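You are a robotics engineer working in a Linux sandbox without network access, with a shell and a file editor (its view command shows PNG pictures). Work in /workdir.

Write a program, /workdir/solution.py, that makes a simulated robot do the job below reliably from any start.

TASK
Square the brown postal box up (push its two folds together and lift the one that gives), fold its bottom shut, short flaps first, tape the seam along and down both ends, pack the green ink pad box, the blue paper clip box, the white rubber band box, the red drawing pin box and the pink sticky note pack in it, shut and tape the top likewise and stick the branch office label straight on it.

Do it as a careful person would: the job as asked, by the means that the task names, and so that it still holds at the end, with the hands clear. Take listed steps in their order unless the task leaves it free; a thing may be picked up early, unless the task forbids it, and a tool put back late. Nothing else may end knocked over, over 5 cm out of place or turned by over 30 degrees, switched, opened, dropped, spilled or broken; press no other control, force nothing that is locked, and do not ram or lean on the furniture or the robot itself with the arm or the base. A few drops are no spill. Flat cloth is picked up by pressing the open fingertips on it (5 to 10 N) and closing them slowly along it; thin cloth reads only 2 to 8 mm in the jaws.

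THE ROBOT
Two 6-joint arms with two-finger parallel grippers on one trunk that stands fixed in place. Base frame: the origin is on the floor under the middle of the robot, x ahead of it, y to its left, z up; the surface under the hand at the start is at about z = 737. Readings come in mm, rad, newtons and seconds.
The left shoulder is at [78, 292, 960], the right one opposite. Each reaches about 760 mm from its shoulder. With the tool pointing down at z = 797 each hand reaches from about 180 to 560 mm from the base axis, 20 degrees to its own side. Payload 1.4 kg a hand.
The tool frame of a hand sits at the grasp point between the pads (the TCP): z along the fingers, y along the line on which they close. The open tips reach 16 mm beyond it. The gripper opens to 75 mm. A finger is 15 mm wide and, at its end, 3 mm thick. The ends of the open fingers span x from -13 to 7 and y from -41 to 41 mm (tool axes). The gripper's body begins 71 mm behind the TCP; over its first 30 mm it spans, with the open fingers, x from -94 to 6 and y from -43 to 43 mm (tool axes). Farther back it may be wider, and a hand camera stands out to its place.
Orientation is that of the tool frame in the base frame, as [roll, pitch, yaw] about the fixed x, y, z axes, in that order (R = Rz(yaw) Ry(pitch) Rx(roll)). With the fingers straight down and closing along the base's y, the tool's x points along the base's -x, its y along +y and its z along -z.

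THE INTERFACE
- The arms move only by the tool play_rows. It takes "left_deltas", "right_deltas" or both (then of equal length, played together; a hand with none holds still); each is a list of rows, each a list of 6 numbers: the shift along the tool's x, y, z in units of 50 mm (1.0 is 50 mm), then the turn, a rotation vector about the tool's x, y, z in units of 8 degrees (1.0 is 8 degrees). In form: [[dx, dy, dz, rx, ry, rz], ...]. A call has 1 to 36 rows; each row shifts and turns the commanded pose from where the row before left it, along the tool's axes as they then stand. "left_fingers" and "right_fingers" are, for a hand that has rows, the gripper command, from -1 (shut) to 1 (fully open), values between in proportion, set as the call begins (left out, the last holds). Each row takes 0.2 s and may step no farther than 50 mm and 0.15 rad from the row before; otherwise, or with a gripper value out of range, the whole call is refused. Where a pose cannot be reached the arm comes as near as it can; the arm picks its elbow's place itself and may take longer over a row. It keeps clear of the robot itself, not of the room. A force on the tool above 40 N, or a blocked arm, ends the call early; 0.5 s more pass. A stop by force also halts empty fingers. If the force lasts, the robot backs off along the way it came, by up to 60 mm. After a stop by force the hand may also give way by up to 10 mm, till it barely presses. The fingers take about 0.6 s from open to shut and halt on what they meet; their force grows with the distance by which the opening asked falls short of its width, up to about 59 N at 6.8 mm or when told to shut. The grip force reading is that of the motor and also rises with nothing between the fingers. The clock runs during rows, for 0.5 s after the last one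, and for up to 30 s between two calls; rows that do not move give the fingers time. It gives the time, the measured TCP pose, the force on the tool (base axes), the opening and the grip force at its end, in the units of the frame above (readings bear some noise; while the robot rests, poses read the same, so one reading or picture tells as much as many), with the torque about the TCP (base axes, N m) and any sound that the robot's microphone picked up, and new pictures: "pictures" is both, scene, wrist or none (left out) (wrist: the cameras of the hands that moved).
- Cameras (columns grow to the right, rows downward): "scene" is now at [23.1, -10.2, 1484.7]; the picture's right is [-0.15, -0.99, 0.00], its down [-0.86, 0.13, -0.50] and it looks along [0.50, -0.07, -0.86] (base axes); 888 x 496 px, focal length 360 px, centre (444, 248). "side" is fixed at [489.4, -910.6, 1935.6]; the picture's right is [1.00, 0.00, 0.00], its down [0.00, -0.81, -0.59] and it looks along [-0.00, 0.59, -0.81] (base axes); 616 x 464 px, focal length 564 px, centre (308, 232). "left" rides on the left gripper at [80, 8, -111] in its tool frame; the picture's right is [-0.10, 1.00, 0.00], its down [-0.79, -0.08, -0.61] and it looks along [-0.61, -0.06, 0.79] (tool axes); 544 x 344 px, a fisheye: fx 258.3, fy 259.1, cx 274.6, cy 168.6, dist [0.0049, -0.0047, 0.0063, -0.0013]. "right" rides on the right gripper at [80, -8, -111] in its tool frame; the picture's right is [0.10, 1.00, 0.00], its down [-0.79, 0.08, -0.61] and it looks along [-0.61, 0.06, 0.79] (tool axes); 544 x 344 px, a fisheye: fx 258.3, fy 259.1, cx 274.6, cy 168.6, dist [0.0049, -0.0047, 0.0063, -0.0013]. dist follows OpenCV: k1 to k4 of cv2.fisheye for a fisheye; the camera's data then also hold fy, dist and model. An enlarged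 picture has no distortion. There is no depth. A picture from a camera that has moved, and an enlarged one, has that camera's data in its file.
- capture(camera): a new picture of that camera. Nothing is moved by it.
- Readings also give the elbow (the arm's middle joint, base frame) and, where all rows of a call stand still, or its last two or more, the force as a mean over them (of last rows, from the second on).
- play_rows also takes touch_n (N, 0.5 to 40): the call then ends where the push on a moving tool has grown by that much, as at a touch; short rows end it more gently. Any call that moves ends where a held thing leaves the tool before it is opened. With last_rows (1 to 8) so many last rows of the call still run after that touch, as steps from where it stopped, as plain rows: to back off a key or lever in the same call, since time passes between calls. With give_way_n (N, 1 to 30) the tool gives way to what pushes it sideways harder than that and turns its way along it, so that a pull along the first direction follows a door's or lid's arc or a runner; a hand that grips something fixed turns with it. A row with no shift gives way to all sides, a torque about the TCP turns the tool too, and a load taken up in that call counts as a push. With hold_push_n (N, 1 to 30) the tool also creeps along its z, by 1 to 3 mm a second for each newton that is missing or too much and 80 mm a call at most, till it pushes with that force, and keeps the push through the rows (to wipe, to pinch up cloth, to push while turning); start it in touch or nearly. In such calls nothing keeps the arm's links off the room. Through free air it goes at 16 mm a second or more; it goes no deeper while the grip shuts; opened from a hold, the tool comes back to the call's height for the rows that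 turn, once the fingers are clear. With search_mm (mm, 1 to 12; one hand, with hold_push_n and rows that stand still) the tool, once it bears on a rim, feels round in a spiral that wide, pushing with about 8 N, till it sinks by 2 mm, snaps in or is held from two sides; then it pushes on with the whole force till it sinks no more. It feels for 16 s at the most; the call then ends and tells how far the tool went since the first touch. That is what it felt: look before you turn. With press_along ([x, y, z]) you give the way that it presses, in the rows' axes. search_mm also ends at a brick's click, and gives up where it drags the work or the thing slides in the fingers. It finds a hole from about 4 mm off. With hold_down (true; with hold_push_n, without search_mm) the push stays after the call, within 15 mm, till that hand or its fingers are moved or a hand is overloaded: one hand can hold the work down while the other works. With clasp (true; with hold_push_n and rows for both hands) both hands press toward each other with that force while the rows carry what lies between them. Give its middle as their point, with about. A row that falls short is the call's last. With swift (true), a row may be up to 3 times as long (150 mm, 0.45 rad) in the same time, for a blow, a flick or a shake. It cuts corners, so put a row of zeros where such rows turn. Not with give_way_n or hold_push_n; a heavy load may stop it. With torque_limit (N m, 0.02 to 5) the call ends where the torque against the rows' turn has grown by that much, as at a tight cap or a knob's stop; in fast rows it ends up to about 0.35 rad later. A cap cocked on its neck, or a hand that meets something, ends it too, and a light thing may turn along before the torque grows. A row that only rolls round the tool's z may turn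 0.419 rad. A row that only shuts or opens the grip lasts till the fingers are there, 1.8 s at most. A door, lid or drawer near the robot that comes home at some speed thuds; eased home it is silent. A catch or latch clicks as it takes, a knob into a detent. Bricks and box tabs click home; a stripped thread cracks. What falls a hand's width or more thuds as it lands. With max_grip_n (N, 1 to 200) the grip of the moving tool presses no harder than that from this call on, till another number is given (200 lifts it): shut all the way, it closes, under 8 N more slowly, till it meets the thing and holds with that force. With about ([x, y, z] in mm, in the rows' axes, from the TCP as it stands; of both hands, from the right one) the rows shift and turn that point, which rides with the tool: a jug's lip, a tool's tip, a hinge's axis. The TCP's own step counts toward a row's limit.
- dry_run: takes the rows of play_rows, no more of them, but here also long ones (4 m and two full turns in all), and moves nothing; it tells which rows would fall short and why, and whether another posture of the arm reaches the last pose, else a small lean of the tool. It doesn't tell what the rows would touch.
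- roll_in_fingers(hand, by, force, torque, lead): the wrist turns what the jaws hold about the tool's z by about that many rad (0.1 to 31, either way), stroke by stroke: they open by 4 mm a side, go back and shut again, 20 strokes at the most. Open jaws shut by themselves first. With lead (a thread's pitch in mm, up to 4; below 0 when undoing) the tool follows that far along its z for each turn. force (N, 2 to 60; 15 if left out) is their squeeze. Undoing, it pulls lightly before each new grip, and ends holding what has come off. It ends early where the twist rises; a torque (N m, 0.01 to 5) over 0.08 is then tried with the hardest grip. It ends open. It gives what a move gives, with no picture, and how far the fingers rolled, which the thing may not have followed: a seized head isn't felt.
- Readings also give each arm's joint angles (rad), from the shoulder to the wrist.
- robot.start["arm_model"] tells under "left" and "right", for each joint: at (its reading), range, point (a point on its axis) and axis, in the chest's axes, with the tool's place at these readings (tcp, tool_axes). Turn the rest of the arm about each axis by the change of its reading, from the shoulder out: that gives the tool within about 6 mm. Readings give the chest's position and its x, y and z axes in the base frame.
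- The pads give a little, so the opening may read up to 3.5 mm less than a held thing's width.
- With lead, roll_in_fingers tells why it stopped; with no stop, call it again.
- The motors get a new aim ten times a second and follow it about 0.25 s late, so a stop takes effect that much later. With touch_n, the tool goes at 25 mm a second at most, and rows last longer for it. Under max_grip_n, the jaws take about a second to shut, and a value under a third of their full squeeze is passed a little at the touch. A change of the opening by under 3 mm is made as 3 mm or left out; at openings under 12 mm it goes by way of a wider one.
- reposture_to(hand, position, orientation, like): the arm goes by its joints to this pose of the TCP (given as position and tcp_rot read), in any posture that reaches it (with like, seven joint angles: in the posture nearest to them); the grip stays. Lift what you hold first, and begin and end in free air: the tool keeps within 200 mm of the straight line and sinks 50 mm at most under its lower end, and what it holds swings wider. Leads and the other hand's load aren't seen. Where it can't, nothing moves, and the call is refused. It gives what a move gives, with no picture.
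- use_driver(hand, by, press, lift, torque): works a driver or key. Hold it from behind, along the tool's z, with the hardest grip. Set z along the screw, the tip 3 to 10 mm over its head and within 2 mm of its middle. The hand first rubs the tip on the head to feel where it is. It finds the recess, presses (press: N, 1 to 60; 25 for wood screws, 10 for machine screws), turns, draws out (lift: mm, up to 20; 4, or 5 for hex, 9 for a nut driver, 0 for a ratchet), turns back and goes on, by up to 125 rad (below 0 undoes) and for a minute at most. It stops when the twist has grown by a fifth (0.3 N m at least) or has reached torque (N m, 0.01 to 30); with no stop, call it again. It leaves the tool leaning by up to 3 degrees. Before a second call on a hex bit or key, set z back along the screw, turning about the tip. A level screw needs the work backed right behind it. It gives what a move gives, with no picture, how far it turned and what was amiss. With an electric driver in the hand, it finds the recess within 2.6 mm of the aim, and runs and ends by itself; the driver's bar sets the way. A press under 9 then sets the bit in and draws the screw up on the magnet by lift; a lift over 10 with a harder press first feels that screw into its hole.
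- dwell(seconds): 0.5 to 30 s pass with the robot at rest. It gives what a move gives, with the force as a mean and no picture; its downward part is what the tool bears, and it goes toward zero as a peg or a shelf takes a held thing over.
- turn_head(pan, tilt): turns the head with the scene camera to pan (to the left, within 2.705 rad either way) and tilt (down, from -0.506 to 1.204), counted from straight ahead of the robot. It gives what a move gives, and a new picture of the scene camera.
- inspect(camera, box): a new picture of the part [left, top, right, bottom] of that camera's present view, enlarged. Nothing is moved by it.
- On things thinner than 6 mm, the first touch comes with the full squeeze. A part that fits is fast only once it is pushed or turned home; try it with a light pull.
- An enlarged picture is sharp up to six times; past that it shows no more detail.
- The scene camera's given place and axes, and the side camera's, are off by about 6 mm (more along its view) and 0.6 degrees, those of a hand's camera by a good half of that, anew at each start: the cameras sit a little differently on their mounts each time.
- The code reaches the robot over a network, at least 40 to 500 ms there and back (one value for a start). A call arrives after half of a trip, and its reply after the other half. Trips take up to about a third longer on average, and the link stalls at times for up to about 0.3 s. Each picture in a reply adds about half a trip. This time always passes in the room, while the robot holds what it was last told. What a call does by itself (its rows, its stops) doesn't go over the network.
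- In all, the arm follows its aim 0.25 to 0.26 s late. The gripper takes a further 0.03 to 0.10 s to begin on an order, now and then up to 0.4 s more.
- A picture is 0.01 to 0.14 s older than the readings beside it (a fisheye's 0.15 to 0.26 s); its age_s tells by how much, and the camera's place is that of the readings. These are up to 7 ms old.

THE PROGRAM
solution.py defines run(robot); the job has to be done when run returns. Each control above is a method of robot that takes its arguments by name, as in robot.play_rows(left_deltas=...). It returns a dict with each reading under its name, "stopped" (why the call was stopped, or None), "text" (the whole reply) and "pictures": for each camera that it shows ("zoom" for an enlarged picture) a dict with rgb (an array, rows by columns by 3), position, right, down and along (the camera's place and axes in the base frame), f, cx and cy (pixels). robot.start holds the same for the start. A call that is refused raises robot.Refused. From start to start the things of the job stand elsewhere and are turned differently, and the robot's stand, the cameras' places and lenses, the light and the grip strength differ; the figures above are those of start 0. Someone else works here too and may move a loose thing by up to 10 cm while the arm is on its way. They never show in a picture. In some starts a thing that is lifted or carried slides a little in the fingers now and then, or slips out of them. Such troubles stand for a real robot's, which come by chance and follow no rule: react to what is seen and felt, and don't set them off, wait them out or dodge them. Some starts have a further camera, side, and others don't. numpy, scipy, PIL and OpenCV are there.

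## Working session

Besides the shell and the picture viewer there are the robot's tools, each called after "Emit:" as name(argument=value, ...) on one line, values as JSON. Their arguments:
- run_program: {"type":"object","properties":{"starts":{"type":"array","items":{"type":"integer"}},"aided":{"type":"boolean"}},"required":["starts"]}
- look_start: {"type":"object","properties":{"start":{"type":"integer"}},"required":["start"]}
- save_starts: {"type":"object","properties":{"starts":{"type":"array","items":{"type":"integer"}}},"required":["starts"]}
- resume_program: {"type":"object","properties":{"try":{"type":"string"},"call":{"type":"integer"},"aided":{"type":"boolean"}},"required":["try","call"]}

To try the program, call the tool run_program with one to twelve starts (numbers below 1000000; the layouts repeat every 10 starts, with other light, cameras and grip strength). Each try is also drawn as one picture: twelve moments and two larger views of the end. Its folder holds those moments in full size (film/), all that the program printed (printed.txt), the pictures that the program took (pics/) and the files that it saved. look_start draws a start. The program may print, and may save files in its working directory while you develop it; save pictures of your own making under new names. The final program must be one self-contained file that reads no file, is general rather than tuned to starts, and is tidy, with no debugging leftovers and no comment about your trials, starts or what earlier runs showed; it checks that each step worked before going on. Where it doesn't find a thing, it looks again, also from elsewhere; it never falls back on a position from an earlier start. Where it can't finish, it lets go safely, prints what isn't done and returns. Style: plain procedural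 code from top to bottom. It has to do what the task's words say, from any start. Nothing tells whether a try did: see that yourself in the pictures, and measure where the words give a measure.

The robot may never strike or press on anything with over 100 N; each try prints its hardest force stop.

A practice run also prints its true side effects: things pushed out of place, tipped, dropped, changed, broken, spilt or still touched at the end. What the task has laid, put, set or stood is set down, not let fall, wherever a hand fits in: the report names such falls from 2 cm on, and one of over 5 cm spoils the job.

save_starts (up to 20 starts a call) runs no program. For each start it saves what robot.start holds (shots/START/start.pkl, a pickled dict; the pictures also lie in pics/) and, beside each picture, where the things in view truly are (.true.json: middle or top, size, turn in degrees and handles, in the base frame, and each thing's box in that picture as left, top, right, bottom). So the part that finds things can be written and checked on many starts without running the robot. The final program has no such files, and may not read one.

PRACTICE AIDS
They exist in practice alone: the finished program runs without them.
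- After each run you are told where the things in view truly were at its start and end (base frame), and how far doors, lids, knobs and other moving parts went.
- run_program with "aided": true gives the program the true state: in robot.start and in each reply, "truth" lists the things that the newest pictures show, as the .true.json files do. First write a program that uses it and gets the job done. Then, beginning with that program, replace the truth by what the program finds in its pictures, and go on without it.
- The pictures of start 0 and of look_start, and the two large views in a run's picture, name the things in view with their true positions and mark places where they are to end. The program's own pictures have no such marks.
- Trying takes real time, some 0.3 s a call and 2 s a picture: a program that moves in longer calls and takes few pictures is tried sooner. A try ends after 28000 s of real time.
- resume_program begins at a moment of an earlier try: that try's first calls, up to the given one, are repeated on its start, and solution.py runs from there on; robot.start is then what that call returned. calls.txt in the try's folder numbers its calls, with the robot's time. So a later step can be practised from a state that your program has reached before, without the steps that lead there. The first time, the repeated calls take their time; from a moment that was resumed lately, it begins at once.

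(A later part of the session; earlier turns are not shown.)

```bash
cd /workdir && cat src/00_basics.py src/10_arm.py src/20_motion.py src/30_plan.py
```

```text
"""Squares up a flat postal box, shuts and tapes its bottom, packs it, shuts and tapes its top and labels it.

Lengths are in mm, angles in degrees and forces in N. Places are in the base frame unless told otherwise.
"""
import itertools
from collections import namedtuple
from types import SimpleNamespace

import cv2
import numpy as np
from scipy.spatial.transform import Rotation

S = SimpleNamespace()  # all that is known about the robot and the room during a run


def trace(name): pass  # DEV
class Failed(Exception):
    """A step of the job did not work."""


# ---------------------------------------------------------------- geometry

X, Y, Z = np.eye(3)
NIL = np.zeros(3)


def vec(*values):
    return np.array(values, float)


def cos(angle):
    return np.cos(np.radians(angle))


def sin(angle):
    return np.sin(np.radians(angle))


def atan2(y, x):
    return np.degrees(np.arctan2(y, x))


def wrap(angle, period=360):
    return (angle + period / 2) % period - period / 2


def dot(a, b):
    return (a * b).sum(-1)


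def norm(v):
    return np.sqrt(dot(v, v))


def unit(v):
    return v / (norm(v)[..., None] + 1e-12)


def level(azimuth):
    """The horizontal unit vector with this azimuth."""
    return np.stack([cos(azimuth), sin(azimuth), np.zeros(np.shape(azimuth))], -1)


def azimuth(v):
    return atan2(v[..., 1], v[..., 0])


def turn(axis, angle=1.0):
    """The rotation by angle about a unit axis, or by a rotation vector alone."""
    return Rotation.from_rotvec(np.radians(axis * angle)).as_matrix()


def turn_vector(R):
    return np.degrees(Rotation.from_matrix(R).as_rotvec())


def axes(z, x):
    """The frame with this z axis whose x axis is as near to x as it can be."""
    z = unit(z)
    x = unit(x - z * (x @ z))
    return np.stack([x, np.cross(z, x), z], -1)


def pointing(heading, dip, roll=0):
    """A tool's axes with the fingers along a heading and dip; the camera is underneath, or rolled toward the left."""
    return turn(Z, heading) @ turn(Y, 90 + dip) @ turn(Z, roll)
# ---------------------------------------------------------------- the arms

HANDS = ("left", "right")
SIDE = {"left": -1, "right": 1}
SHOULDER = {"left": vec(60, 300, 960), "right": vec(60, -300, 960)}
UPPER_ARM, FOREARM, WRIST_LINK, ELBOW_BEND = 264, 252.2, 74, 13.76
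WRIST_TO_TCP = vec(44, 0, 166.3)
JOINT_MIN, JOINT_MAX = vec(-148, -88, 24, -88, 10, -118), vec(173, 118, 172, 88, 170, 118)
SOFTNESS = np.degrees(1 / vec(80, 80, 80, 10, 10, 10))  # lag of each motor, degrees per N m
FRICTION = vec(0.3, 1.0, 0.82, 0.5, 0.68, 0.54)  # lag of each motor while it moves
FLEX = vec(0.04, 0.05, 0.03, 0.4, 0.7, 0.7)  # give between motor and link, degrees per N m
PLAY = vec(0.16, 0.08, 0.02, 0.09, 0.08, 0.09)  # by how much a link trails its motor
SLACK = vec(0, 0, 0, 0.12, 0.03, 0.03)  # by how much the least weight shifts a link
# The errors that differ from run to run, by rows: joint offsets, the camera's seat and the arm's foot (shift, turn).
NO_ERROR = np.zeros((3, 6))
USUAL_ERROR = np.array([[0] * 6, [0] * 6, [0, 0, 0, 0.15, -0.7, 0]])
ERROR_SPREAD = np.array([[0.6, 0.4, 0.7, 2.5, 2.5, 3.5], [3.5, 3.5, 3.5, 0.3, 0.3, 0.3], [5, 4, 3, 0.25, 0.3, 0.1]])
TIP = vec(0, 0, 16)

# The tool point `at` is to be at p, with the tool's axes R, and to push with `force`; the fingers go to `gap` on the way.
Aim = namedtuple("Aim", "p R force at gap", defaults=(NIL, TIP, None))


def shifted(aim, by):
    """The aim moved by a vector, without its push."""
    return aim._replace(p=aim.p + by, force=NIL)


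def pushing(aim, force):
    return aim._replace(force=force)


def opened(aim, gap):
    return aim._replace(gap=gap)


def footing(hand, error):
    """Where the arm's first joint is and how it is turned; with its own errors unless others are given."""
    foot = (S.arm[hand].error if error is None else error)[2]
    return SHOULDER[hand] + foot[:3], turn(foot[3:])


def posture(hand, q, error=None):
    """Forward kinematics: the TCP, the tool's axes, and each joint's pivot and axis."""
    side, (foot, tilt) = SIDE[hand], footing(hand, error)
    out, across, up = level(side * q[..., 0]) @ tilt.T, level(side * q[..., 0] + 90) @ tilt.T, tilt @ Z
    pitch = np.cumsum(q[..., 1:4], -1) - vec(0, ELBOW_BEND, 0)
    links = [sin(pitch[..., i, None]) * out + cos(pitch[..., i, None]) * up for i in range(3)]
    shoulder = foot + 20 * out
    elbow = shoulder + UPPER_ARM * links[0]
    wrist = elbow + FOREARM * links[1]
    knuckle = wrist + WRIST_LINK * links[2]
    hinge = np.cross(across, links[2])
    swing, roll = side * (q[..., 4, None] - 90), side * q[..., 5, None]
    z = cos(swing) * links[2] - sin(swing) * across
    x = cos(roll) * hinge + sin(roll) * np.cross(z, hinge)
    R = np.stack([x, np.cross(z, x), z], -1)
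    pivots = np.stack([shoulder - 20 * out, shoulder, elbow, wrist, knuckle, knuckle], -2)
    joint_axes = np.stack([side * up + 0 * z, across, across, across, side * hinge, side * z], -2)
    return SimpleNamespace(p=knuckle + R @ WRIST_TO_TCP, R=R, pivots=pivots, axes=joint_axes)


def joints_for(hand, aims, error=None):
    """Inverse kinematics: the joint angles for a list of aims, and how far each is within the arm's range."""
    side, (foot, tilt) = SIDE[hand], footing(hand, error)
    R = tilt.T @ np.array([aim.R for aim in aims])
    knuckle = (np.array([aim.p - aim.R @ (aim.at + WRIST_TO_TCP) for aim in aims]) - foot) @ tilt
    heading = azimuth(knuckle)
    out = level(heading)
    across = np.cross(Z, out)
    x, z = R[..., 0], R[..., 2]
    link = unit(z - across * dot(z, across)[:, None])
    span = knuckle - WRIST_LINK * link - 20 * out
    bend = np.degrees(np.arccos(np.clip((dot(span, span) - UPPER_ARM**2 - FOREARM**2) / (2 * UPPER_ARM * FOREARM), -1, 1)))
    q2 = 90 - atan2(span[:, 2], dot(span, out)) - atan2(FOREARM * sin(bend), UPPER_ARM + FOREARM * cos(bend))
    q3 = bend + ELBOW_BEND
    q4 = wrap(90 - q2 - q3 - atan2(link[:, 2], dot(link, out)))
    hinge = np.cross(across, link)
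    swing = atan2(-dot(z, across), dot(z, link))
    roll = atan2(dot(np.cross(hinge, x), z), dot(hinge, x))
    q = np.stack([side * heading, q2, q3, q4, 90 + side * swing, side * roll], -1)
    return q, np.minimum(np.minimum(q - JOINT_MIN, JOINT_MAX - q).min(-1), (512 - norm(span)) / 2)


def torques(arm, point, force):
    """What a force at a point does to each joint, in N m."""
    return dot(arm.axes, np.cross(point[..., None, :] - arm.pivots, force[..., None, :])) / 1000


def weight_torques(arm):
    """What the arm's own weight does to each joint."""
    pivots = np.moveaxis(arm.pivots, -2, 0)
    parts = [((pivots[i] + pivots[i + 1]) / 2, weight, i) for i, weight in ((1, 12), (2, 9), (3, 4.5), (4, 4))]
    parts.append((arm.p + arm.R @ vec(-32, 0, -90), 6, 5))
    return sum(torques(arm, point, -weight * Z) * (np.arange(6) <= last) for point, weight, last in parts)


def sag(hand, q, heading, effort):
    """By how much the links stand beyond their motors, which last moved along heading and exert effort on the work."""
    torque = weight_torques(posture(hand, q)) - effort
    return FLEX * torque + SLACK * np.tanh(torque / 0.05) - PLAY * np.clip(heading, -1, 1)


def load_torques(hand, arm):
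    load = S.arm[hand].load
    return torques(arm, arm.p + arm.R @ load.centre, load.weight * Z) if load else np.zeros(6)
# ---------------------------------------------------------------- moving and feeling

# What a hand carries: its weight and, in the tool's frame, its centre and the balls that cover it.
Load = namedtuple("Load", "weight centre balls")


def read_pose(hand):
    return vec(*S.reply[hand + "_position"]), Rotation.from_euler("xyz", S.reply[hand + "_tcp_rot"]).as_matrix()


def read_joints(hand):
    return joints_for(hand, [Aim(*read_pose(hand), at=NIL)], NO_ERROR)[0][0]


def gap(hand):
    return S.reply[hand + "_finger_gap"]


def true_joints(hand, effort=0):
    arm, q = S.arm[hand], read_joints(hand)
    return q + arm.error[0] + sag(hand, q, arm.heading, effort + load_torques(hand, posture(hand, q)))


def take_over(hand):
    """Carry on from where the arm stands, whatever it was meant to do."""
    arm = S.arm[hand]
    arm.q = true_joints(hand)
    now = posture(hand, arm.q)
    arm.aim = Aim(now.p, now.R, at=NIL)


def feel(hand, at=None):
    """Where the tool truly is and with what force it pushes, from the lag of its motors."""
    arm = S.arm[hand]
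    at = arm.aim.at if at is None else at
    now = posture(hand, true_joints(hand))
    lag = joints_for(hand, [arm.sent], NO_ERROR)[0][0] - read_joints(hand)
    lag -= 0.8 * FRICTION * arm.heading.clip(-1, 1) + SOFTNESS * load_torques(hand, now)
    levers = torques(now, now.p + now.R @ at, np.eye(3)).T
    rows = np.vstack([levers * (SOFTNESS / FRICTION)[:, None], np.eye(3) / 20])
    force = np.linalg.lstsq(rows, np.r_[lag / FRICTION, NIL], rcond=None)[0]
    now = posture(hand, true_joints(hand, levers @ force))
    return Aim(now.p + now.R @ at, now.R, force, at)


def blend(a, b, count):
    """Even steps from the aim a to the aim b."""
    swing = turn_vector(a.R.T @ b.R)
    return [Aim(a.p + (b.p - a.p) * s, a.R @ turn(swing, s), a.force + (b.force - a.force) * s, a.at + (b.at - a.at) * s, b.gap)
            for s in np.arange(1, count + 1) / count]


def step_count(a, b, mm, deg):
    shift = norm(b.p - a.p - a.R @ (b.at - a.at))
    return int(np.ceil(max(shift / mm, norm(turn_vector(a.R.T @ b.R)) / deg, norm(b.force - a.force) / 4, 1e-6)))


def commands(hand, aims):
    """The poses to ask for so that the soft arm truly follows the aims and pushes as they say."""
    arm = S.arm[hand]
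    q = joints_for(hand, aims)[0]
    headings = []
    for step in np.diff(q, axis=0, prepend=[arm.q]):
        arm.heading = arm.heading + (np.sign(step) - arm.heading) * np.minimum(1, abs(step) / 0.4)
        headings.append(arm.heading)
    arm.q, arm.aim = q[-1], aims[-1]
    poses = posture(hand, q)
    effort = torques(poses, np.array([a.p for a in aims]), np.array([a.force for a in aims])) + load_torques(hand, poses)
    q = q - arm.error[0] - sag(hand, q, headings, effort) + FRICTION * headings + SOFTNESS * effort
    poses = posture(hand, np.clip(q, JOINT_MIN, JOINT_MAX), NO_ERROR)
    return [Aim(p, R, at=NIL) for p, R in zip(poses.p, poses.R)]


def play(paths, **options):
    """Send one aim a row for each hand in paths; the fingers are set as the first row begins."""
    rows = {hand: [] for hand in paths}
    for goals in zip(*[commands(hand, aims) for hand, aims in paths.items()]):
        count = max(step_count(S.arm[hand].sent, goal, 49, 8.4) for hand, goal in zip(paths, goals))
        for hand, goal in zip(paths, goals):
            for pose in blend(S.arm[hand].sent, goal, count):
                last, S.arm[hand].sent = S.arm[hand].sent, pose
                rows[hand].append(np.r_[(pose.p - last.p) @ last.R / 50, turn_vector(last.R.T @ pose.R) / 8].tolist())
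    for hand, aims in paths.items():
        if aims[-1].gap is not None:
            S.arm[hand].gap = aims[-1].gap
            options[hand + "_fingers"] = float(aims[-1].gap / 37.5 - 1)
    for first in range(0, max(map(len, rows.values())), 36):
        S.reply = S.robot.play_rows(**{hand + "_deltas": rows[hand][first:first + 36] for hand in rows}, **options)
        if S.reply["stopped"]:
            for hand in paths:
                S.arm[hand].sent = Aim(*read_pose(hand), at=NIL)
                take_over(hand)
            raise Failed("the move was stopped: " + str(S.reply["stopped"]))


def move(paths, mm=25, deg=6, rest=1, **options):
    """Go straight through lists of aims, one for each hand; the hands pass their n-th aims together."""
    last, calls = {hand: S.arm[hand].aim for hand in paths}, []
    for index in range(max(map(len, paths.values()))):
        goals = {hand: aims[min(index, len(aims) - 1)] for hand, aims in paths.items()}
        count = max(step_count(last[hand], goals[hand], mm, deg) for hand in paths)
        if not calls or any(goals[hand].gap != last[hand].gap for hand in paths):
            calls.append({hand: [] for hand in paths})
        for hand in paths:
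            calls[-1][hand] += blend(last[hand], goals[hand], count)
        last = goals
    for call in calls:
        play({hand: aims + aims[-1:] * rest for hand, aims in call.items()}, **options)


def fingers(hand, opening, rows=3, **options):
    play({hand: [opened(S.arm[hand].aim, opening)] * rows}, **options)


def settle(*hands, within=1.2):
    """Nudge joints that friction has left short, till the free tools are where they are meant to be."""
    for _ in range(3):
        astray = []
        for hand in hands:
            arm, q = S.arm[hand], true_joints(hand)
            if norm(posture(hand, q).p - posture(hand, arm.q).p) > within:
                short = arm.q - q
                lead = np.sign(short) * np.maximum(np.sign(short) * (arm.heading + short / FRICTION), 0.7)
                arm.heading = np.where(abs(short) > 0.07, np.clip(lead, -2.5, 2.5), arm.heading)
                astray.append(hand)
        if not astray:
            return
        play({hand: [S.arm[hand].aim] * 2 for hand in astray})
# ---------------------------------------------------------------- keeping clear of things

Solid = namedtuple("Solid", "centre R half")
# Balls (x, y, z, radius) that cover the gripper's body and camera, and one finger from its pad outward.
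HAND_BALLS = np.array([(x, y, -86, 27) for x in (-16, -72) for y in (-21, 21)]
                      + [(-44, 0, -122, 34), (10, 0, -126, 15), (38, 0, -126, 15), (64, 0, -126, 15), (89, 0, -123, 24)], float)
FINGER_BALLS = np.array([(3, 2, 12, 4.5), (-9, 2, 12, 4.5), (-2, 4, -8, 9), (-22, 4, -8, 8), (-4, 6, -32, 11), (-24, 6, -32, 11),
                         (-44, 5, -32, 9), (-6, 8, -58, 13), (-36, 8, -58, 13), (-68, 6, -58, 11)])


def cover(hand, q, gaps=None, load=None):
    """Balls that cover the arm, from its foot out to its load: their centres for each row of q, and their radii."""
    poses, load = posture(hand, q), load or S.arm[hand].load
    line = poses.pivots - 190 * Z * (np.arange(6) == 0)[:, None]
    centres, radii = [], []
    for joint, (count, radius) in enumerate(((3, 52), (4, 48), (5, 40), (2, 36))):
        along = np.arange(1, count + 1)[:, None] / count
        centres.append(line[:, joint, None] * (1 - along) + line[:, joint + 1, None] * along)
        radii += [radius] * count
    half_gaps = np.array([S.arm[hand].gap if gap is None else gap for gap in gaps or [None]])[:, None, None] / 2
    for balls, side in [(HAND_BALLS, 0), (FINGER_BALLS, 1), (FINGER_BALLS * vec(1, -1, 1, 1), -1)] + ([(load.balls, 0)] if load else []):
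        centres.append(poses.p[:, None] + (balls[:, :3] + side * half_gaps * Y) @ poses.R.transpose(0, 2, 1))
        radii += list(balls[:, 3])
    return np.concatenate(centres, 1), np.array(radii)


def distance(solid, points):
    beyond = abs((points - solid.centre) @ solid.R) - solid.half
    return norm(np.maximum(beyond, 0)) + np.minimum(beyond.max(-1), 0)


def between(a, a_radii, b, b_radii):
    """The room between two sets of balls, row by row."""
    squares = dot(a, a)[:, :, None] + dot(b, b)[:, None] - 2 * a @ b.transpose(0, 2, 1)
    return (np.sqrt(abs(squares)) - a_radii[:, None] - b_radii).min((1, 2))


def clearance(covers, touching=(), moving=HANDS):
    """The least room around the moving arms for each row of their covers."""
    room = [between(*covers["left"], *covers["right"])] if len(covers) == 2 else []
    for centres, radii in [covers[hand] for hand in covers if hand in moving]:
        room.append(between(centres[:, :10], radii[:10], centres[:, 14:], radii[14:]))
        centres, radii = centres[:, 4:], radii[4:]
        room += [(distance(solid, centres) - radii).min(1) for name in S.solids if name not in touching for solid in S.solids[name]]
        room.append((centres[..., 2] - radii - S.table)[:, radii > (9 if "table" in touching else 0)].min(1))
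    return np.min(np.broadcast_arrays(*room), 0)


# Lists of aims by hand, and how easily the arms follow them: the least of their spare range (degrees) and room (mm).
Plan = namedtuple("Plan", "ease paths choice", defaults=(None,))


def rate(paths, touching=(), choice=None, load=None):
    """The plan for these paths; load is what the right hand will carry by then."""
    covers, spare = {}, np.inf
    for hand, aims in paths.items():
        q, margin = joints_for(hand, aims)
        if margin.min() < -15:
            return Plan(margin.min(), paths, choice)
        asked = q + SOFTNESS * torques(posture(hand, q), np.array([aim.p for aim in aims]), np.array([aim.force for aim in aims]))
        spare = min(spare, margin.min(), (asked - JOINT_MIN).min() + 4, (JOINT_MAX - asked).min() + 4)
        covers[hand] = cover(hand, q, [aim.gap for aim in aims], load if hand == "right" else None)
    return Plan(min(spare, clearance(covers, touching).min()), paths, choice)


def easiest(plans, enough=10):
    """The first of the plans that is easy enough, else the easiest one."""
    best = Plan(-np.inf, {})
    for plan in plans:
        best = plan if plan.ease > best.ease else best
        if best.ease >= enough:
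            break
    return best


def both(plan_for):
    """One plan out of those for either hand."""
    left, right = map(plan_for, HANDS)
    return Plan(min(left.ease, right.ease), {**left.paths, **right.paths}, right.choice)


def feasible(plan):
    print("   ease %.0f" % plan.ease) if plan.ease < 4 else None  # DEV
    if plan.ease < -4:
        raise Failed("the arms have no room or reach for the next move")
    return plan


def part(paths, first, end=None):
    return {hand: aims[first:end] for hand, aims in paths.items()}


def starts(paths):
    return {hand: aims[0] for hand, aims in paths.items()}


def by_preference(*ranges):
    """All combinations of the values, those with early values first."""
    picks = sorted(itertools.product(*[range(len(values)) for values in ranges]), key=lambda pick: sum(i * i for i in pick))
    return [tuple(values[i] for values, i in zip(ranges, pick)) for pick in picks]


PACE = vec(4.5, 5, 6, 7, 7, 8)  # how far each joint goes in one row of a free move


def travel(goals, rest=1, pace=1.0, **options):
    """Take the hands through free air to their goals, round whatever is in the way."""
    start = np.array([S.arm[hand].q for hand in HANDS])
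    end = np.array([joints_for(hand, [goals[hand]])[0][0] if hand in goals else S.arm[hand].q for hand in HANDS])
    moving = np.array([[hand in goals] for hand in HANDS])

    def rows_of(stops):
        legs = [np.linspace(a, b, int(np.ceil((abs(b - a) / PACE).max() / pace)) + 1)[1:] for a, b in zip(stops, stops[1:])]
        return np.concatenate([[stops[0]]] + legs)

    def shortfall(rows):
        rows = np.insert(rows, np.arange(1, len(rows)), (rows[1:] + rows[:-1]) / 2, 0)
        room = clearance({hand: cover(hand, rows[:, i], [goals.get(hand, S.arm[hand].aim).gap]) for i, hand in enumerate(HANDS)}, moving=goals)
        ramp = 2.0 * np.arange(len(rows)) - 2
        return (np.minimum(22, np.minimum(room[0] + ramp, room[-1] + ramp[::-1])) - room).max()

    random = np.random.default_rng(0)
    routes = [[start, end]]
    for spread in np.linspace(3, 35, 500):
        shares = np.sort(random.uniform(-0.2, 1.2, (2, 2, 1)), 0).clip(0, 1)[:random.integers(1, 3)]
        detours = start + (end - start) * shares + moving * spread * (random.normal(size=(len(shares), 2, 6)) * 0.6 - vec(0, 0.7, 0.3, 0, 0, 0))
        routes.append([start, *np.where(moving, np.clip(detours, JOINT_MIN + 8, JOINT_MAX - 8), start), end])
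    best, least = None, np.inf
    for rows in sorted(map(rows_of, routes), key=len):
        value = shortfall(rows)
        if value < least:
            best, least = rows, value
        if value <= 0:
            break
    if least > 15:
        raise Failed("there is no free way for the arms")
    paths = {}
    for hand, goal in goals.items():
        poses = posture(hand, best[1:-1, HANDS.index(hand)])
        paths[hand] = [Aim(p, R, at=NIL) for p, R in zip(poses.p, poses.R)] + [goal] * (1 + rest)
    play(paths, **options)
```

```bash
cd /workdir && cat src/40_camera.py src/45_survey.py src/50_fit.py
```

```text
# ---------------------------------------------------------------- pictures

CAMERA_SEAT = vec(80, 0, -111)


def view_of(picture, camera):
    """A picture with its lens and its place as read; a hand's picture also keeps the arm's posture."""
    view = SimpleNamespace(camera=camera, rgb=picture["rgb"], mask=None, centre=vec(picture["cx"], picture["cy"]),
                           focal=vec(picture["f"], picture.get("fy", picture["f"])),
                           bend=picture["dist"] if picture.get("model") == "fisheye" else None)
    view.seat = vec(*picture["position"]), axes(vec(*picture["along"]), vec(*picture["right"]))
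    view.covers = [cover(hand, S.arm[hand].q[None]) for hand in HANDS]
    if camera in HANDS:
        arm, (p, R) = S.arm[camera], read_pose(camera)
        view.seat = (view.seat[0] - p) @ R, R.T @ view.seat[1]
        view.meant, q = posture(camera, arm.q), read_joints(camera)
        view.q = q + sag(camera, q, arm.heading, torques(view.meant, arm.aim.p, arm.aim.force) + load_torques(camera, view.meant))
    place_view(view, S.arm[camera].error if camera in HANDS else S.scene_error)
    return view


def place_view(view, error):
    """Work out where a picture was truly taken from."""
    p, R = view.seat[0] + error[1, :3], turn(error[1, 3:]) @ view.seat[1]
    if view.camera in HANDS:
        view.tool = posture(view.camera, view.q + error[0], error)
        p, R = view.tool.p + view.tool.R @ p, view.tool.R @ R
    view.p, view.R = p, R


def fisheye_stretch(view, angle):
    return 1 + sum(k * angle ** (2 * i + 2) for i, k in enumerate(view.bend))


def project(view, points):
    """The pixels at which points show."""
    local = (points - view.p) @ view.R
    if view.bend is None:
        scale = 1 / np.maximum(local[..., 2], 1e-3)
    else:
        aside = norm(local[..., :2]) + 1e-9
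        angle = np.minimum(np.arctan2(aside, local[..., 2]), 1.7)
        scale = angle * fisheye_stretch(view, angle) / aside
    return view.centre + view.focal * local[..., :2] * scale[..., None]


def sight(view, pixels):
    """The unit rays through pixels, in the camera's own axes."""
    flat = (pixels - view.centre) / view.focal
    depth = np.ones(flat.shape[:-1])
    if view.bend is not None:
        angle = radius = norm(flat) + 1e-9
        for _ in range(4):
            angle = radius / fisheye_stretch(view, angle)
        depth = radius / np.tan(angle)
    return unit(np.concatenate([flat, depth[..., None]], -1))


def at_height(view, pixels, height):
    """Where the rays through pixels meet a level plane."""
    rays = sight(view, pixels) @ view.R.T
    return view.p + rays * ((height - view.p[2]) / np.minimum(rays[..., 2], -1e-3))[..., None]


def sample(image, pixels):
    """The image's values at a two-dimensional array of pixels."""
    return cv2.remap(image, pixels.clip(-9, 9999).astype(np.float32), None, cv2.INTER_LINEAR)


def photo(camera):
    """A new picture; the arms are to be at rest."""
    S.view[camera] = view_of(S.robot.capture(camera=camera)["pictures"][camera], camera)
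    return S.view[camera]


def close_up(camera, point, radius):
    """A new, enlarged picture of what lies round a point."""
    whole = S.view[camera]
    size = vec(*whole.rgb.shape[1::-1])
    half = size / 2 * min(1, 2 * whole.focal[0] * radius / norm(point - whole.p) / size[1])
    middle = np.clip(project(whole, point), half, size - half)
    reply = S.robot.inspect(camera=camera, box=[int(value) for value in np.r_[middle - half, middle + half]])
    return view_of(reply["pictures"]["zoom"], camera)


def looking_at(point, reach, heading, dip, roll):
    """The aim that shows a point clear of the fingers, seen along a heading and dip, the camera on the side roll."""
    ray = cos(dip) * level(heading) - sin(dip) * Z
    return Aim(point - reach * ray, axes(ray, level(roll)) @ turn(Y, 20), at=CAMERA_SEAT)


def look_from(goals):
    """Take the hands to these aims and return their pictures from there."""
    travel(goals, rest=4, pictures="wrist")
    for hand in goals:
        S.view[hand] = view_of(S.reply["pictures"][hand], hand)
    return [S.view[hand] for hand in goals]
# ---------------------------------------------------------------- calibrating the arms and cameras

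# Joint angles from which either hand sees the table, varied enough to tell the errors of all joints apart.
SURVEY = [(21, 33, 61, 76, 81, 3), (32, 36, 77, 79, 123, 56), (6, 29, 80, 71, 109, 94), (7, 13, 131, 0, 61, 103),
          (-24, 14, 135, 17, 26, 83), (12, -48, 150, 32, 83, 80), (-10, 13, 88, 69, 98, 14), (27, 29, 92, 45, 66, -60),
          (15, 0, 131, 13, 63, -103), (60, 2, 153, 8, 150, -103), (45, 20, 127, 43, 142, -80), (5, 16, 85, 71, 88, -30)]
WORK_AREA = vec(480, 0, 750)


def landmarks(view, centre, up, half_up, half_across):
    """Distinct spots of a picture laid out on a plane: their places on it, their pixels and their descriptors."""
    points = centre + np.arange(-half_up, half_up)[:, None, None] * up + np.arange(-half_across, half_across)[:, None] * Y
    grey = sample(cv2.cvtColor(view.rgb, cv2.COLOR_RGB2GRAY), project(view, points))
    sift = cv2.SIFT_create(1200, contrastThreshold=0.012, edgeThreshold=8)
    spots = sift.detect(grey, cv2.erode((grey > 0).astype(np.uint8), np.ones((9, 9))))
    spots = list({spot.pt: spot for spot in spots if spot.size < 30}.values())
    for spot in spots:
        spot.angle = 0
    spots, descriptors = sift.compute(grey, spots)
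    flat = np.array([spot.pt for spot in spots]).reshape(-1, 2)
    places = points[0, 0] + flat @ np.array([Y, up])
    return SimpleNamespace(flat=flat, places=places, pixels=project(view, places), looks=descriptors)


def squared_gaps(a, b):
    return dot(a, a)[:, None] + dot(b, b) - 2 * a @ b.T


def matches(a, b):
    """Index pairs of the landmarks that two pictures share."""
    if min(len(a.flat), len(b.flat)) < 12:
        return []
    unlike = np.where(squared_gaps(a.flat, b.flat) < 170**2, squared_gaps(a.looks, b.looks), 1e9)
    nearest, two = unlike.argmin(1), np.partition(unlike, 1, axis=1)
    mutual = unlike.argmin(0)[nearest] == np.arange(len(nearest))
    mine = np.flatnonzero(mutual & (two[:, 0] < np.minimum(0.6 * two[:, 1], 220**2)))
    agree = cv2.findFundamentalMat(a.flat[mine], b.flat[nearest[mine]], cv2.FM_RANSAC, 1.5, 0.999)[1] if len(mine) >= 15 else None
    return [(i, nearest[i]) for i in mine[agree[:, 0] > 0]] if agree is not None and agree.sum() >= 13 else []


def tracks(views):
    """Spots seen in three pictures or more; for each sighting the spot's number, the view's, the pixel and a rough place."""
    spots = []
    for plane in ((WORK_AREA + 60 * X, X, 360, 660), (vec(780, 100, 870), unit(vec(0.4, 0, 1)), 240, 540)):
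        found = [landmarks(view, *plane) for view in views]
        groups = {}
        for a, b in itertools.combinations(range(len(views)), 2):
            for i, j in matches(found[a], found[b]):
                joined = groups.get((a, i), frozenset([(a, i)])) | groups.get((b, j), frozenset([(b, j)]))
                if len({view for view, _ in joined}) == len(joined):
                    groups.update(dict.fromkeys(joined, joined))
        spots += [[(view, found[view].pixels[i], found[view].places[i]) for view, i in group]
                  for group in set(groups.values()) if len(group) >= 3]
    if len(spots) < 40:
        raise Failed("too little of the table was seen to calibrate the arms")
    return [np.array(column) for column in zip(*[(spot, *seen) for spot, track in enumerate(spots) for seen in track])]


def view_slopes(view):
    """How a view's place (mm) and bearing (degrees) change with each of its errors."""
    if view.camera not in HANDS:
        return np.eye(6, 18, 6)
    tool = view.tool
    joints = np.hstack([np.radians(np.cross(tool.axes, view.p - tool.pivots)), tool.axes]).T
    tilts = np.hstack([np.radians(np.cross(np.eye(3), view.p - tool.pivots[0])), np.eye(3)]).T
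    return np.hstack([joints, np.kron(np.eye(2), tool.R), np.eye(6, 3), tilts])


def calibrate(views):
    """Bundle adjustment: find the errors with which all pictures agree. Returns the spots that were seen."""
    spot, index, pixels, places = tracks(views)
    rays = np.array([sight(views[i], pixel) for i, pixel in zip(index, pixels)])
    count = len(views)
    # The unknowns are the errors of the two arms and the scene camera, then a little joint noise for each picture.
    owners = np.eye(3)[[(HANDS + ("scene",)).index(view.camera) for view in views]]
    errors_of = np.hstack([np.kron(owners, np.eye(18)), np.kron(np.eye(count), np.eye(18, 6))]).reshape(count, 18, -1)
    usual = np.r_[np.ravel([USUAL_ERROR, USUAL_ERROR, NO_ERROR]), np.zeros(6 * count)]
    stiffness = 1 / np.r_[np.ravel([ERROR_SPREAD, ERROR_SPREAD, 2 * ERROR_SPREAD]), np.full(6 * count, 0.03)] ** 2
    unknowns = usual.copy()

    def per_spot(values):
        return np.add.reduceat(values, np.flatnonzero(np.diff(spot, prepend=-1)))

    points = per_spot(places) / np.bincount(spot)[:, None]
    for step in range(18):
        for view, error in zip(views, errors_of @ unknowns):
            place_view(view, error.reshape(3, 6))
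        offset = points[spot] - np.array([view.p for view in views])[index]
        seen = np.einsum("nij,nj->ni", np.array([view.R for view in views])[index], rays)
        miss = unit(offset) - seen
        trust = (norm(offset) > 60) / (1 + (norm(miss) / max(0.004, 0.1 * 0.6**step)) ** 2) ** (1 + (step > 7))
        weight = np.sqrt(trust)[:, None, None] / 0.002
        by_point = weight * (np.eye(3) - unit(offset)[:, :, None] * unit(offset)[:, None]) / norm(offset)[:, None, None]
        by_view = np.zeros((len(spot), 3, count, 6))
        by_view[np.arange(len(spot)), :, index] = np.dstack([-by_point, weight * np.radians(np.cross(np.eye(3), seen[:, None]))])
        rows = np.dstack([by_view.reshape(len(spot), 3, -1), weight * miss[..., None]])
        looseness = np.linalg.inv(per_spot(by_point @ by_point) + 1e-5 * np.eye(3))
        follow = looseness @ per_spot(by_point @ rows)
        rows = (rows - by_point @ follow[spot]).reshape(-1, 6 * count + 1)
        normal = rows.T @ rows
        slopes = np.vstack([view_slopes(view) @ own for view, own in zip(views, errors_of)])
        change = -np.linalg.solve(slopes.T @ normal[:-1, :-1] @ slopes + np.diag(stiffness),
                                  slopes.T @ normal[:-1, -1] + stiffness * (unknowns - usual)) * (step > 0)
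        unknowns += change
        points -= np.clip(follow @ np.r_[slopes @ change, 1], -60, 60)
    if np.median(norm(miss)) > 0.004:
        raise Failed("the pictures do not agree, so the arms are not calibrated")
    S.arm["left"].error, S.arm["right"].error, S.scene_error = unknowns[:54].reshape(3, 3, 6)
    for hand in HANDS:
        take_over(hand)
    S.fit = SimpleNamespace(miss=norm(miss), index=index)  # DEV
    return points[(per_spot(trust) > 0.6 * np.bincount(spot)) & (np.trace(looseness, axis1=1, axis2=2) < 25)]
# ---------------------------------------------------------------- fitting shapes to the edges in pictures

DIRECTIONS = 12
SPREADS = (7, 3, 0)  # pixels by which an edge may be missed, from the rough search to the fine one


def arm_mask(view):
    """Which pixels show an arm, or nothing."""
    if view.mask is not None:
        return view.mask
    height, width = view.rgb.shape[:2]
    rays = sight(view, np.mgrid[2:width:4, 2:height:4].T - 0.5) @ view.R.T
    mask = np.zeros(rays.shape[:2], bool)
    for hand, (centres, radii) in zip(HANDS, view.covers):
        if hand == view.camera:
            centres = (centres - view.meant.p) @ view.meant.R @ view.tool.R.T + view.tool.p
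        reach = norm(centres[0] - view.p)
        apart = reach > radii + 25
        mask |= (rays @ unit(centres[0, apart] - view.p).T > np.sqrt(1 - ((radii + 3) / reach)[apart] ** 2)).any(-1)
    rim = cv2.dilate(cv2.erode((view.rgb.max(-1) < 4).astype(np.uint8), np.ones((5, 5))), np.ones((15, 15)))
    view.mask = (cv2.resize(mask.astype(np.uint8), (width, height)) | rim) > 0
    return view.mask


def edge_maps(view):
    """For each spread and direction, how much each pixel speaks for an edge (above 0) or against one."""
    tone = cv2.GaussianBlur(np.log(view.rgb + np.float32(15)), (0, 0), 1.1)
    slope = {order: cv2.Sobel(tone, -1, *order, scale=sum(order) / 8) for order in ((1, 0), (0, 1), (2, 0), (1, 1), (0, 2))}
    steps = []
    for angle in np.arange(DIRECTIONS) * 180 / DIRECTIONS:
        c, s, (v, u) = float(cos(angle)), float(sin(angle)), np.mgrid[-5:6, -5:6]
        streak = np.exp(-(u * c + v * s) ** 2 / 30 - (v * c - u * s) ** 2 / 0.5)
        step = cv2.filter2D(slope[0, 1] * c - slope[1, 0] * s, -1, streak)
        line = cv2.filter2D(slope[0, 2] * c * c - slope[1, 1] * 2 * c * s + slope[2, 0] * s * s, -1, streak)
        steps.append(np.sqrt(cv2.transform(step * step + 2.5 * line * line, np.ones((1, 3)))))
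    peak = cv2.dilate(np.max(steps, 0), np.ones((5, 5))) + 1e-6
    shown = ~arm_mask(view)
    grain = 2 * np.percentile(peak[shown], 35) if shown.any() else 1
    clear = (np.array(steps) / peak) ** 3 * peak**2 / (peak**2 + grain**2) * shown
    maps = []
    for spread in SPREADS:
        disc = cv2.getStructuringElement(cv2.MORPH_ELLIPSE, (spread + 1 + spread % 2,) * 2)
        layers = np.array([cv2.GaussianBlur(cv2.dilate(layer, disc), (0, 0), 0.5 + spread / 3) for layer in clear])
        maps.append(((layers - cv2.blur(layers.mean(0), (31, 31)) - 0.1) * shown).astype(np.float32))
    return maps


def placed(faces, values):
    """Shapes set down at the x, y, z and yaw that begin each row of values."""
    turns = turn(Z, values[:, 3:4]).transpose(0, 2, 1)
    return (faces.reshape(len(faces), -1, 3) @ turns + values[:, None, :3]).reshape(len(values), *faces.shape[1:])


def hidden(view, points, faces):
    """Which points lie behind one of the rectangular faces."""
    sides = faces[:, [1, 3]] - faces[:, :1]
    normal = unit(np.cross(sides[:, 0], sides[:, 1]))
    rays = unit(points - view.p)[..., None, :]
    depth = dot(faces[:, 0] - view.p, normal) / (dot(rays, normal) + 1e-9)
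    shares = dot((view.p + rays * depth[..., None] - faces[:, 0])[..., None, :], sides) / dot(sides, sides)
    return ((abs(shares - 0.5) < 0.52).all(-1) & (depth > 0) & (depth < norm(points - view.p)[..., None] - 8)).any(-1)


def edge_support(views, maps, shape, around, count):
    """A measure of how well the edges of a shape, as far as they show at the values around, lie on the pictures' edges."""
    shares = ((np.arange(count) + 0.5) / count)[:, None]

    def edges(values):
        faces = placed(shape(values[:, 4:]), values)
        return faces, faces.reshape(len(faces), -1, 1, 3), (np.roll(faces, 1, 2) - faces).reshape(len(faces), -1, 1, 3)

    faces, starts, runs = edges(around[None])
    points = (starts + runs * shares)[0]
    weights = [~hidden(view, points, faces[0]) * norm(runs[0]) for view in views]

    def support(values):
        _, starts, runs = edges(values)
        total = seen = 0
        for view, layers, weight in zip(views, maps, weights):
            used = weight.any(1)
            pixels = project(view, starts[:, used] + runs[:, used] * shares)
            layer = np.round(azimuth(np.gradient(pixels, axis=2)) * DIRECTIONS / 180) % DIRECTIONS
            inside = (pixels[..., 1] > 0) & (pixels[..., 1] < layers.shape[1] - 1)
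            pixels[..., 1] += layer * layers.shape[1]
            marks = sample(layers.reshape(-1, layers.shape[2]), pixels.reshape(len(values), -1, 2)) * inside.reshape(len(values), -1)
            total, seen = total + marks @ weight[used].ravel(), seen + (marks != 0) @ weight[used].ravel()
        return total / count, total / (seen + 100 * count)

    return support


def fit(views, shape, guess, leeway, tries=6000):
    """The values (x, y, z, yaw, then the shape's own) within guess +- leeway that fit best, and how well they fit."""
    random = np.random.default_rng(0)
    maps = list(zip(*[edge_maps(view) for view in views]))
    stride = np.minimum(leeway / 2, np.r_[6, 6, 4, 3, [8] * (len(guess) - 4)])
    pool = guess + leeway * random.uniform(-1, 1, (tries, len(guess))) * random.choice([0.15, 0.4, 1, 1], (tries, 1))
    pool = pool[np.argsort(-edge_support(views, maps[0], shape, guess, 4)(pool)[0])]
    results = []
    while len(pool) and len(results) < 6:
        values, sway = pool[0], stride
        pool = pool[(abs(pool - values)[:, :4] > 2 * stride[:4] + 1).any(1)]
        for spread in (0, 1, 2):
            support = edge_support(views, maps[spread], shape, values, 5 + 2 * spread)
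            for _ in range(4):
                trials = np.clip(values + sway * random.normal(size=(70, len(guess))), guess - leeway, guess + leeway)
                elite = trials[np.argsort(-support(trials)[0])[:8]]
                values, sway = elite.mean(0), (sway + elite.std(0)) / 2
        results.append((*np.ravel(support(values[None])), values))
    _, quality, values = max(results, key=lambda result: result[0])
    return values, quality
```

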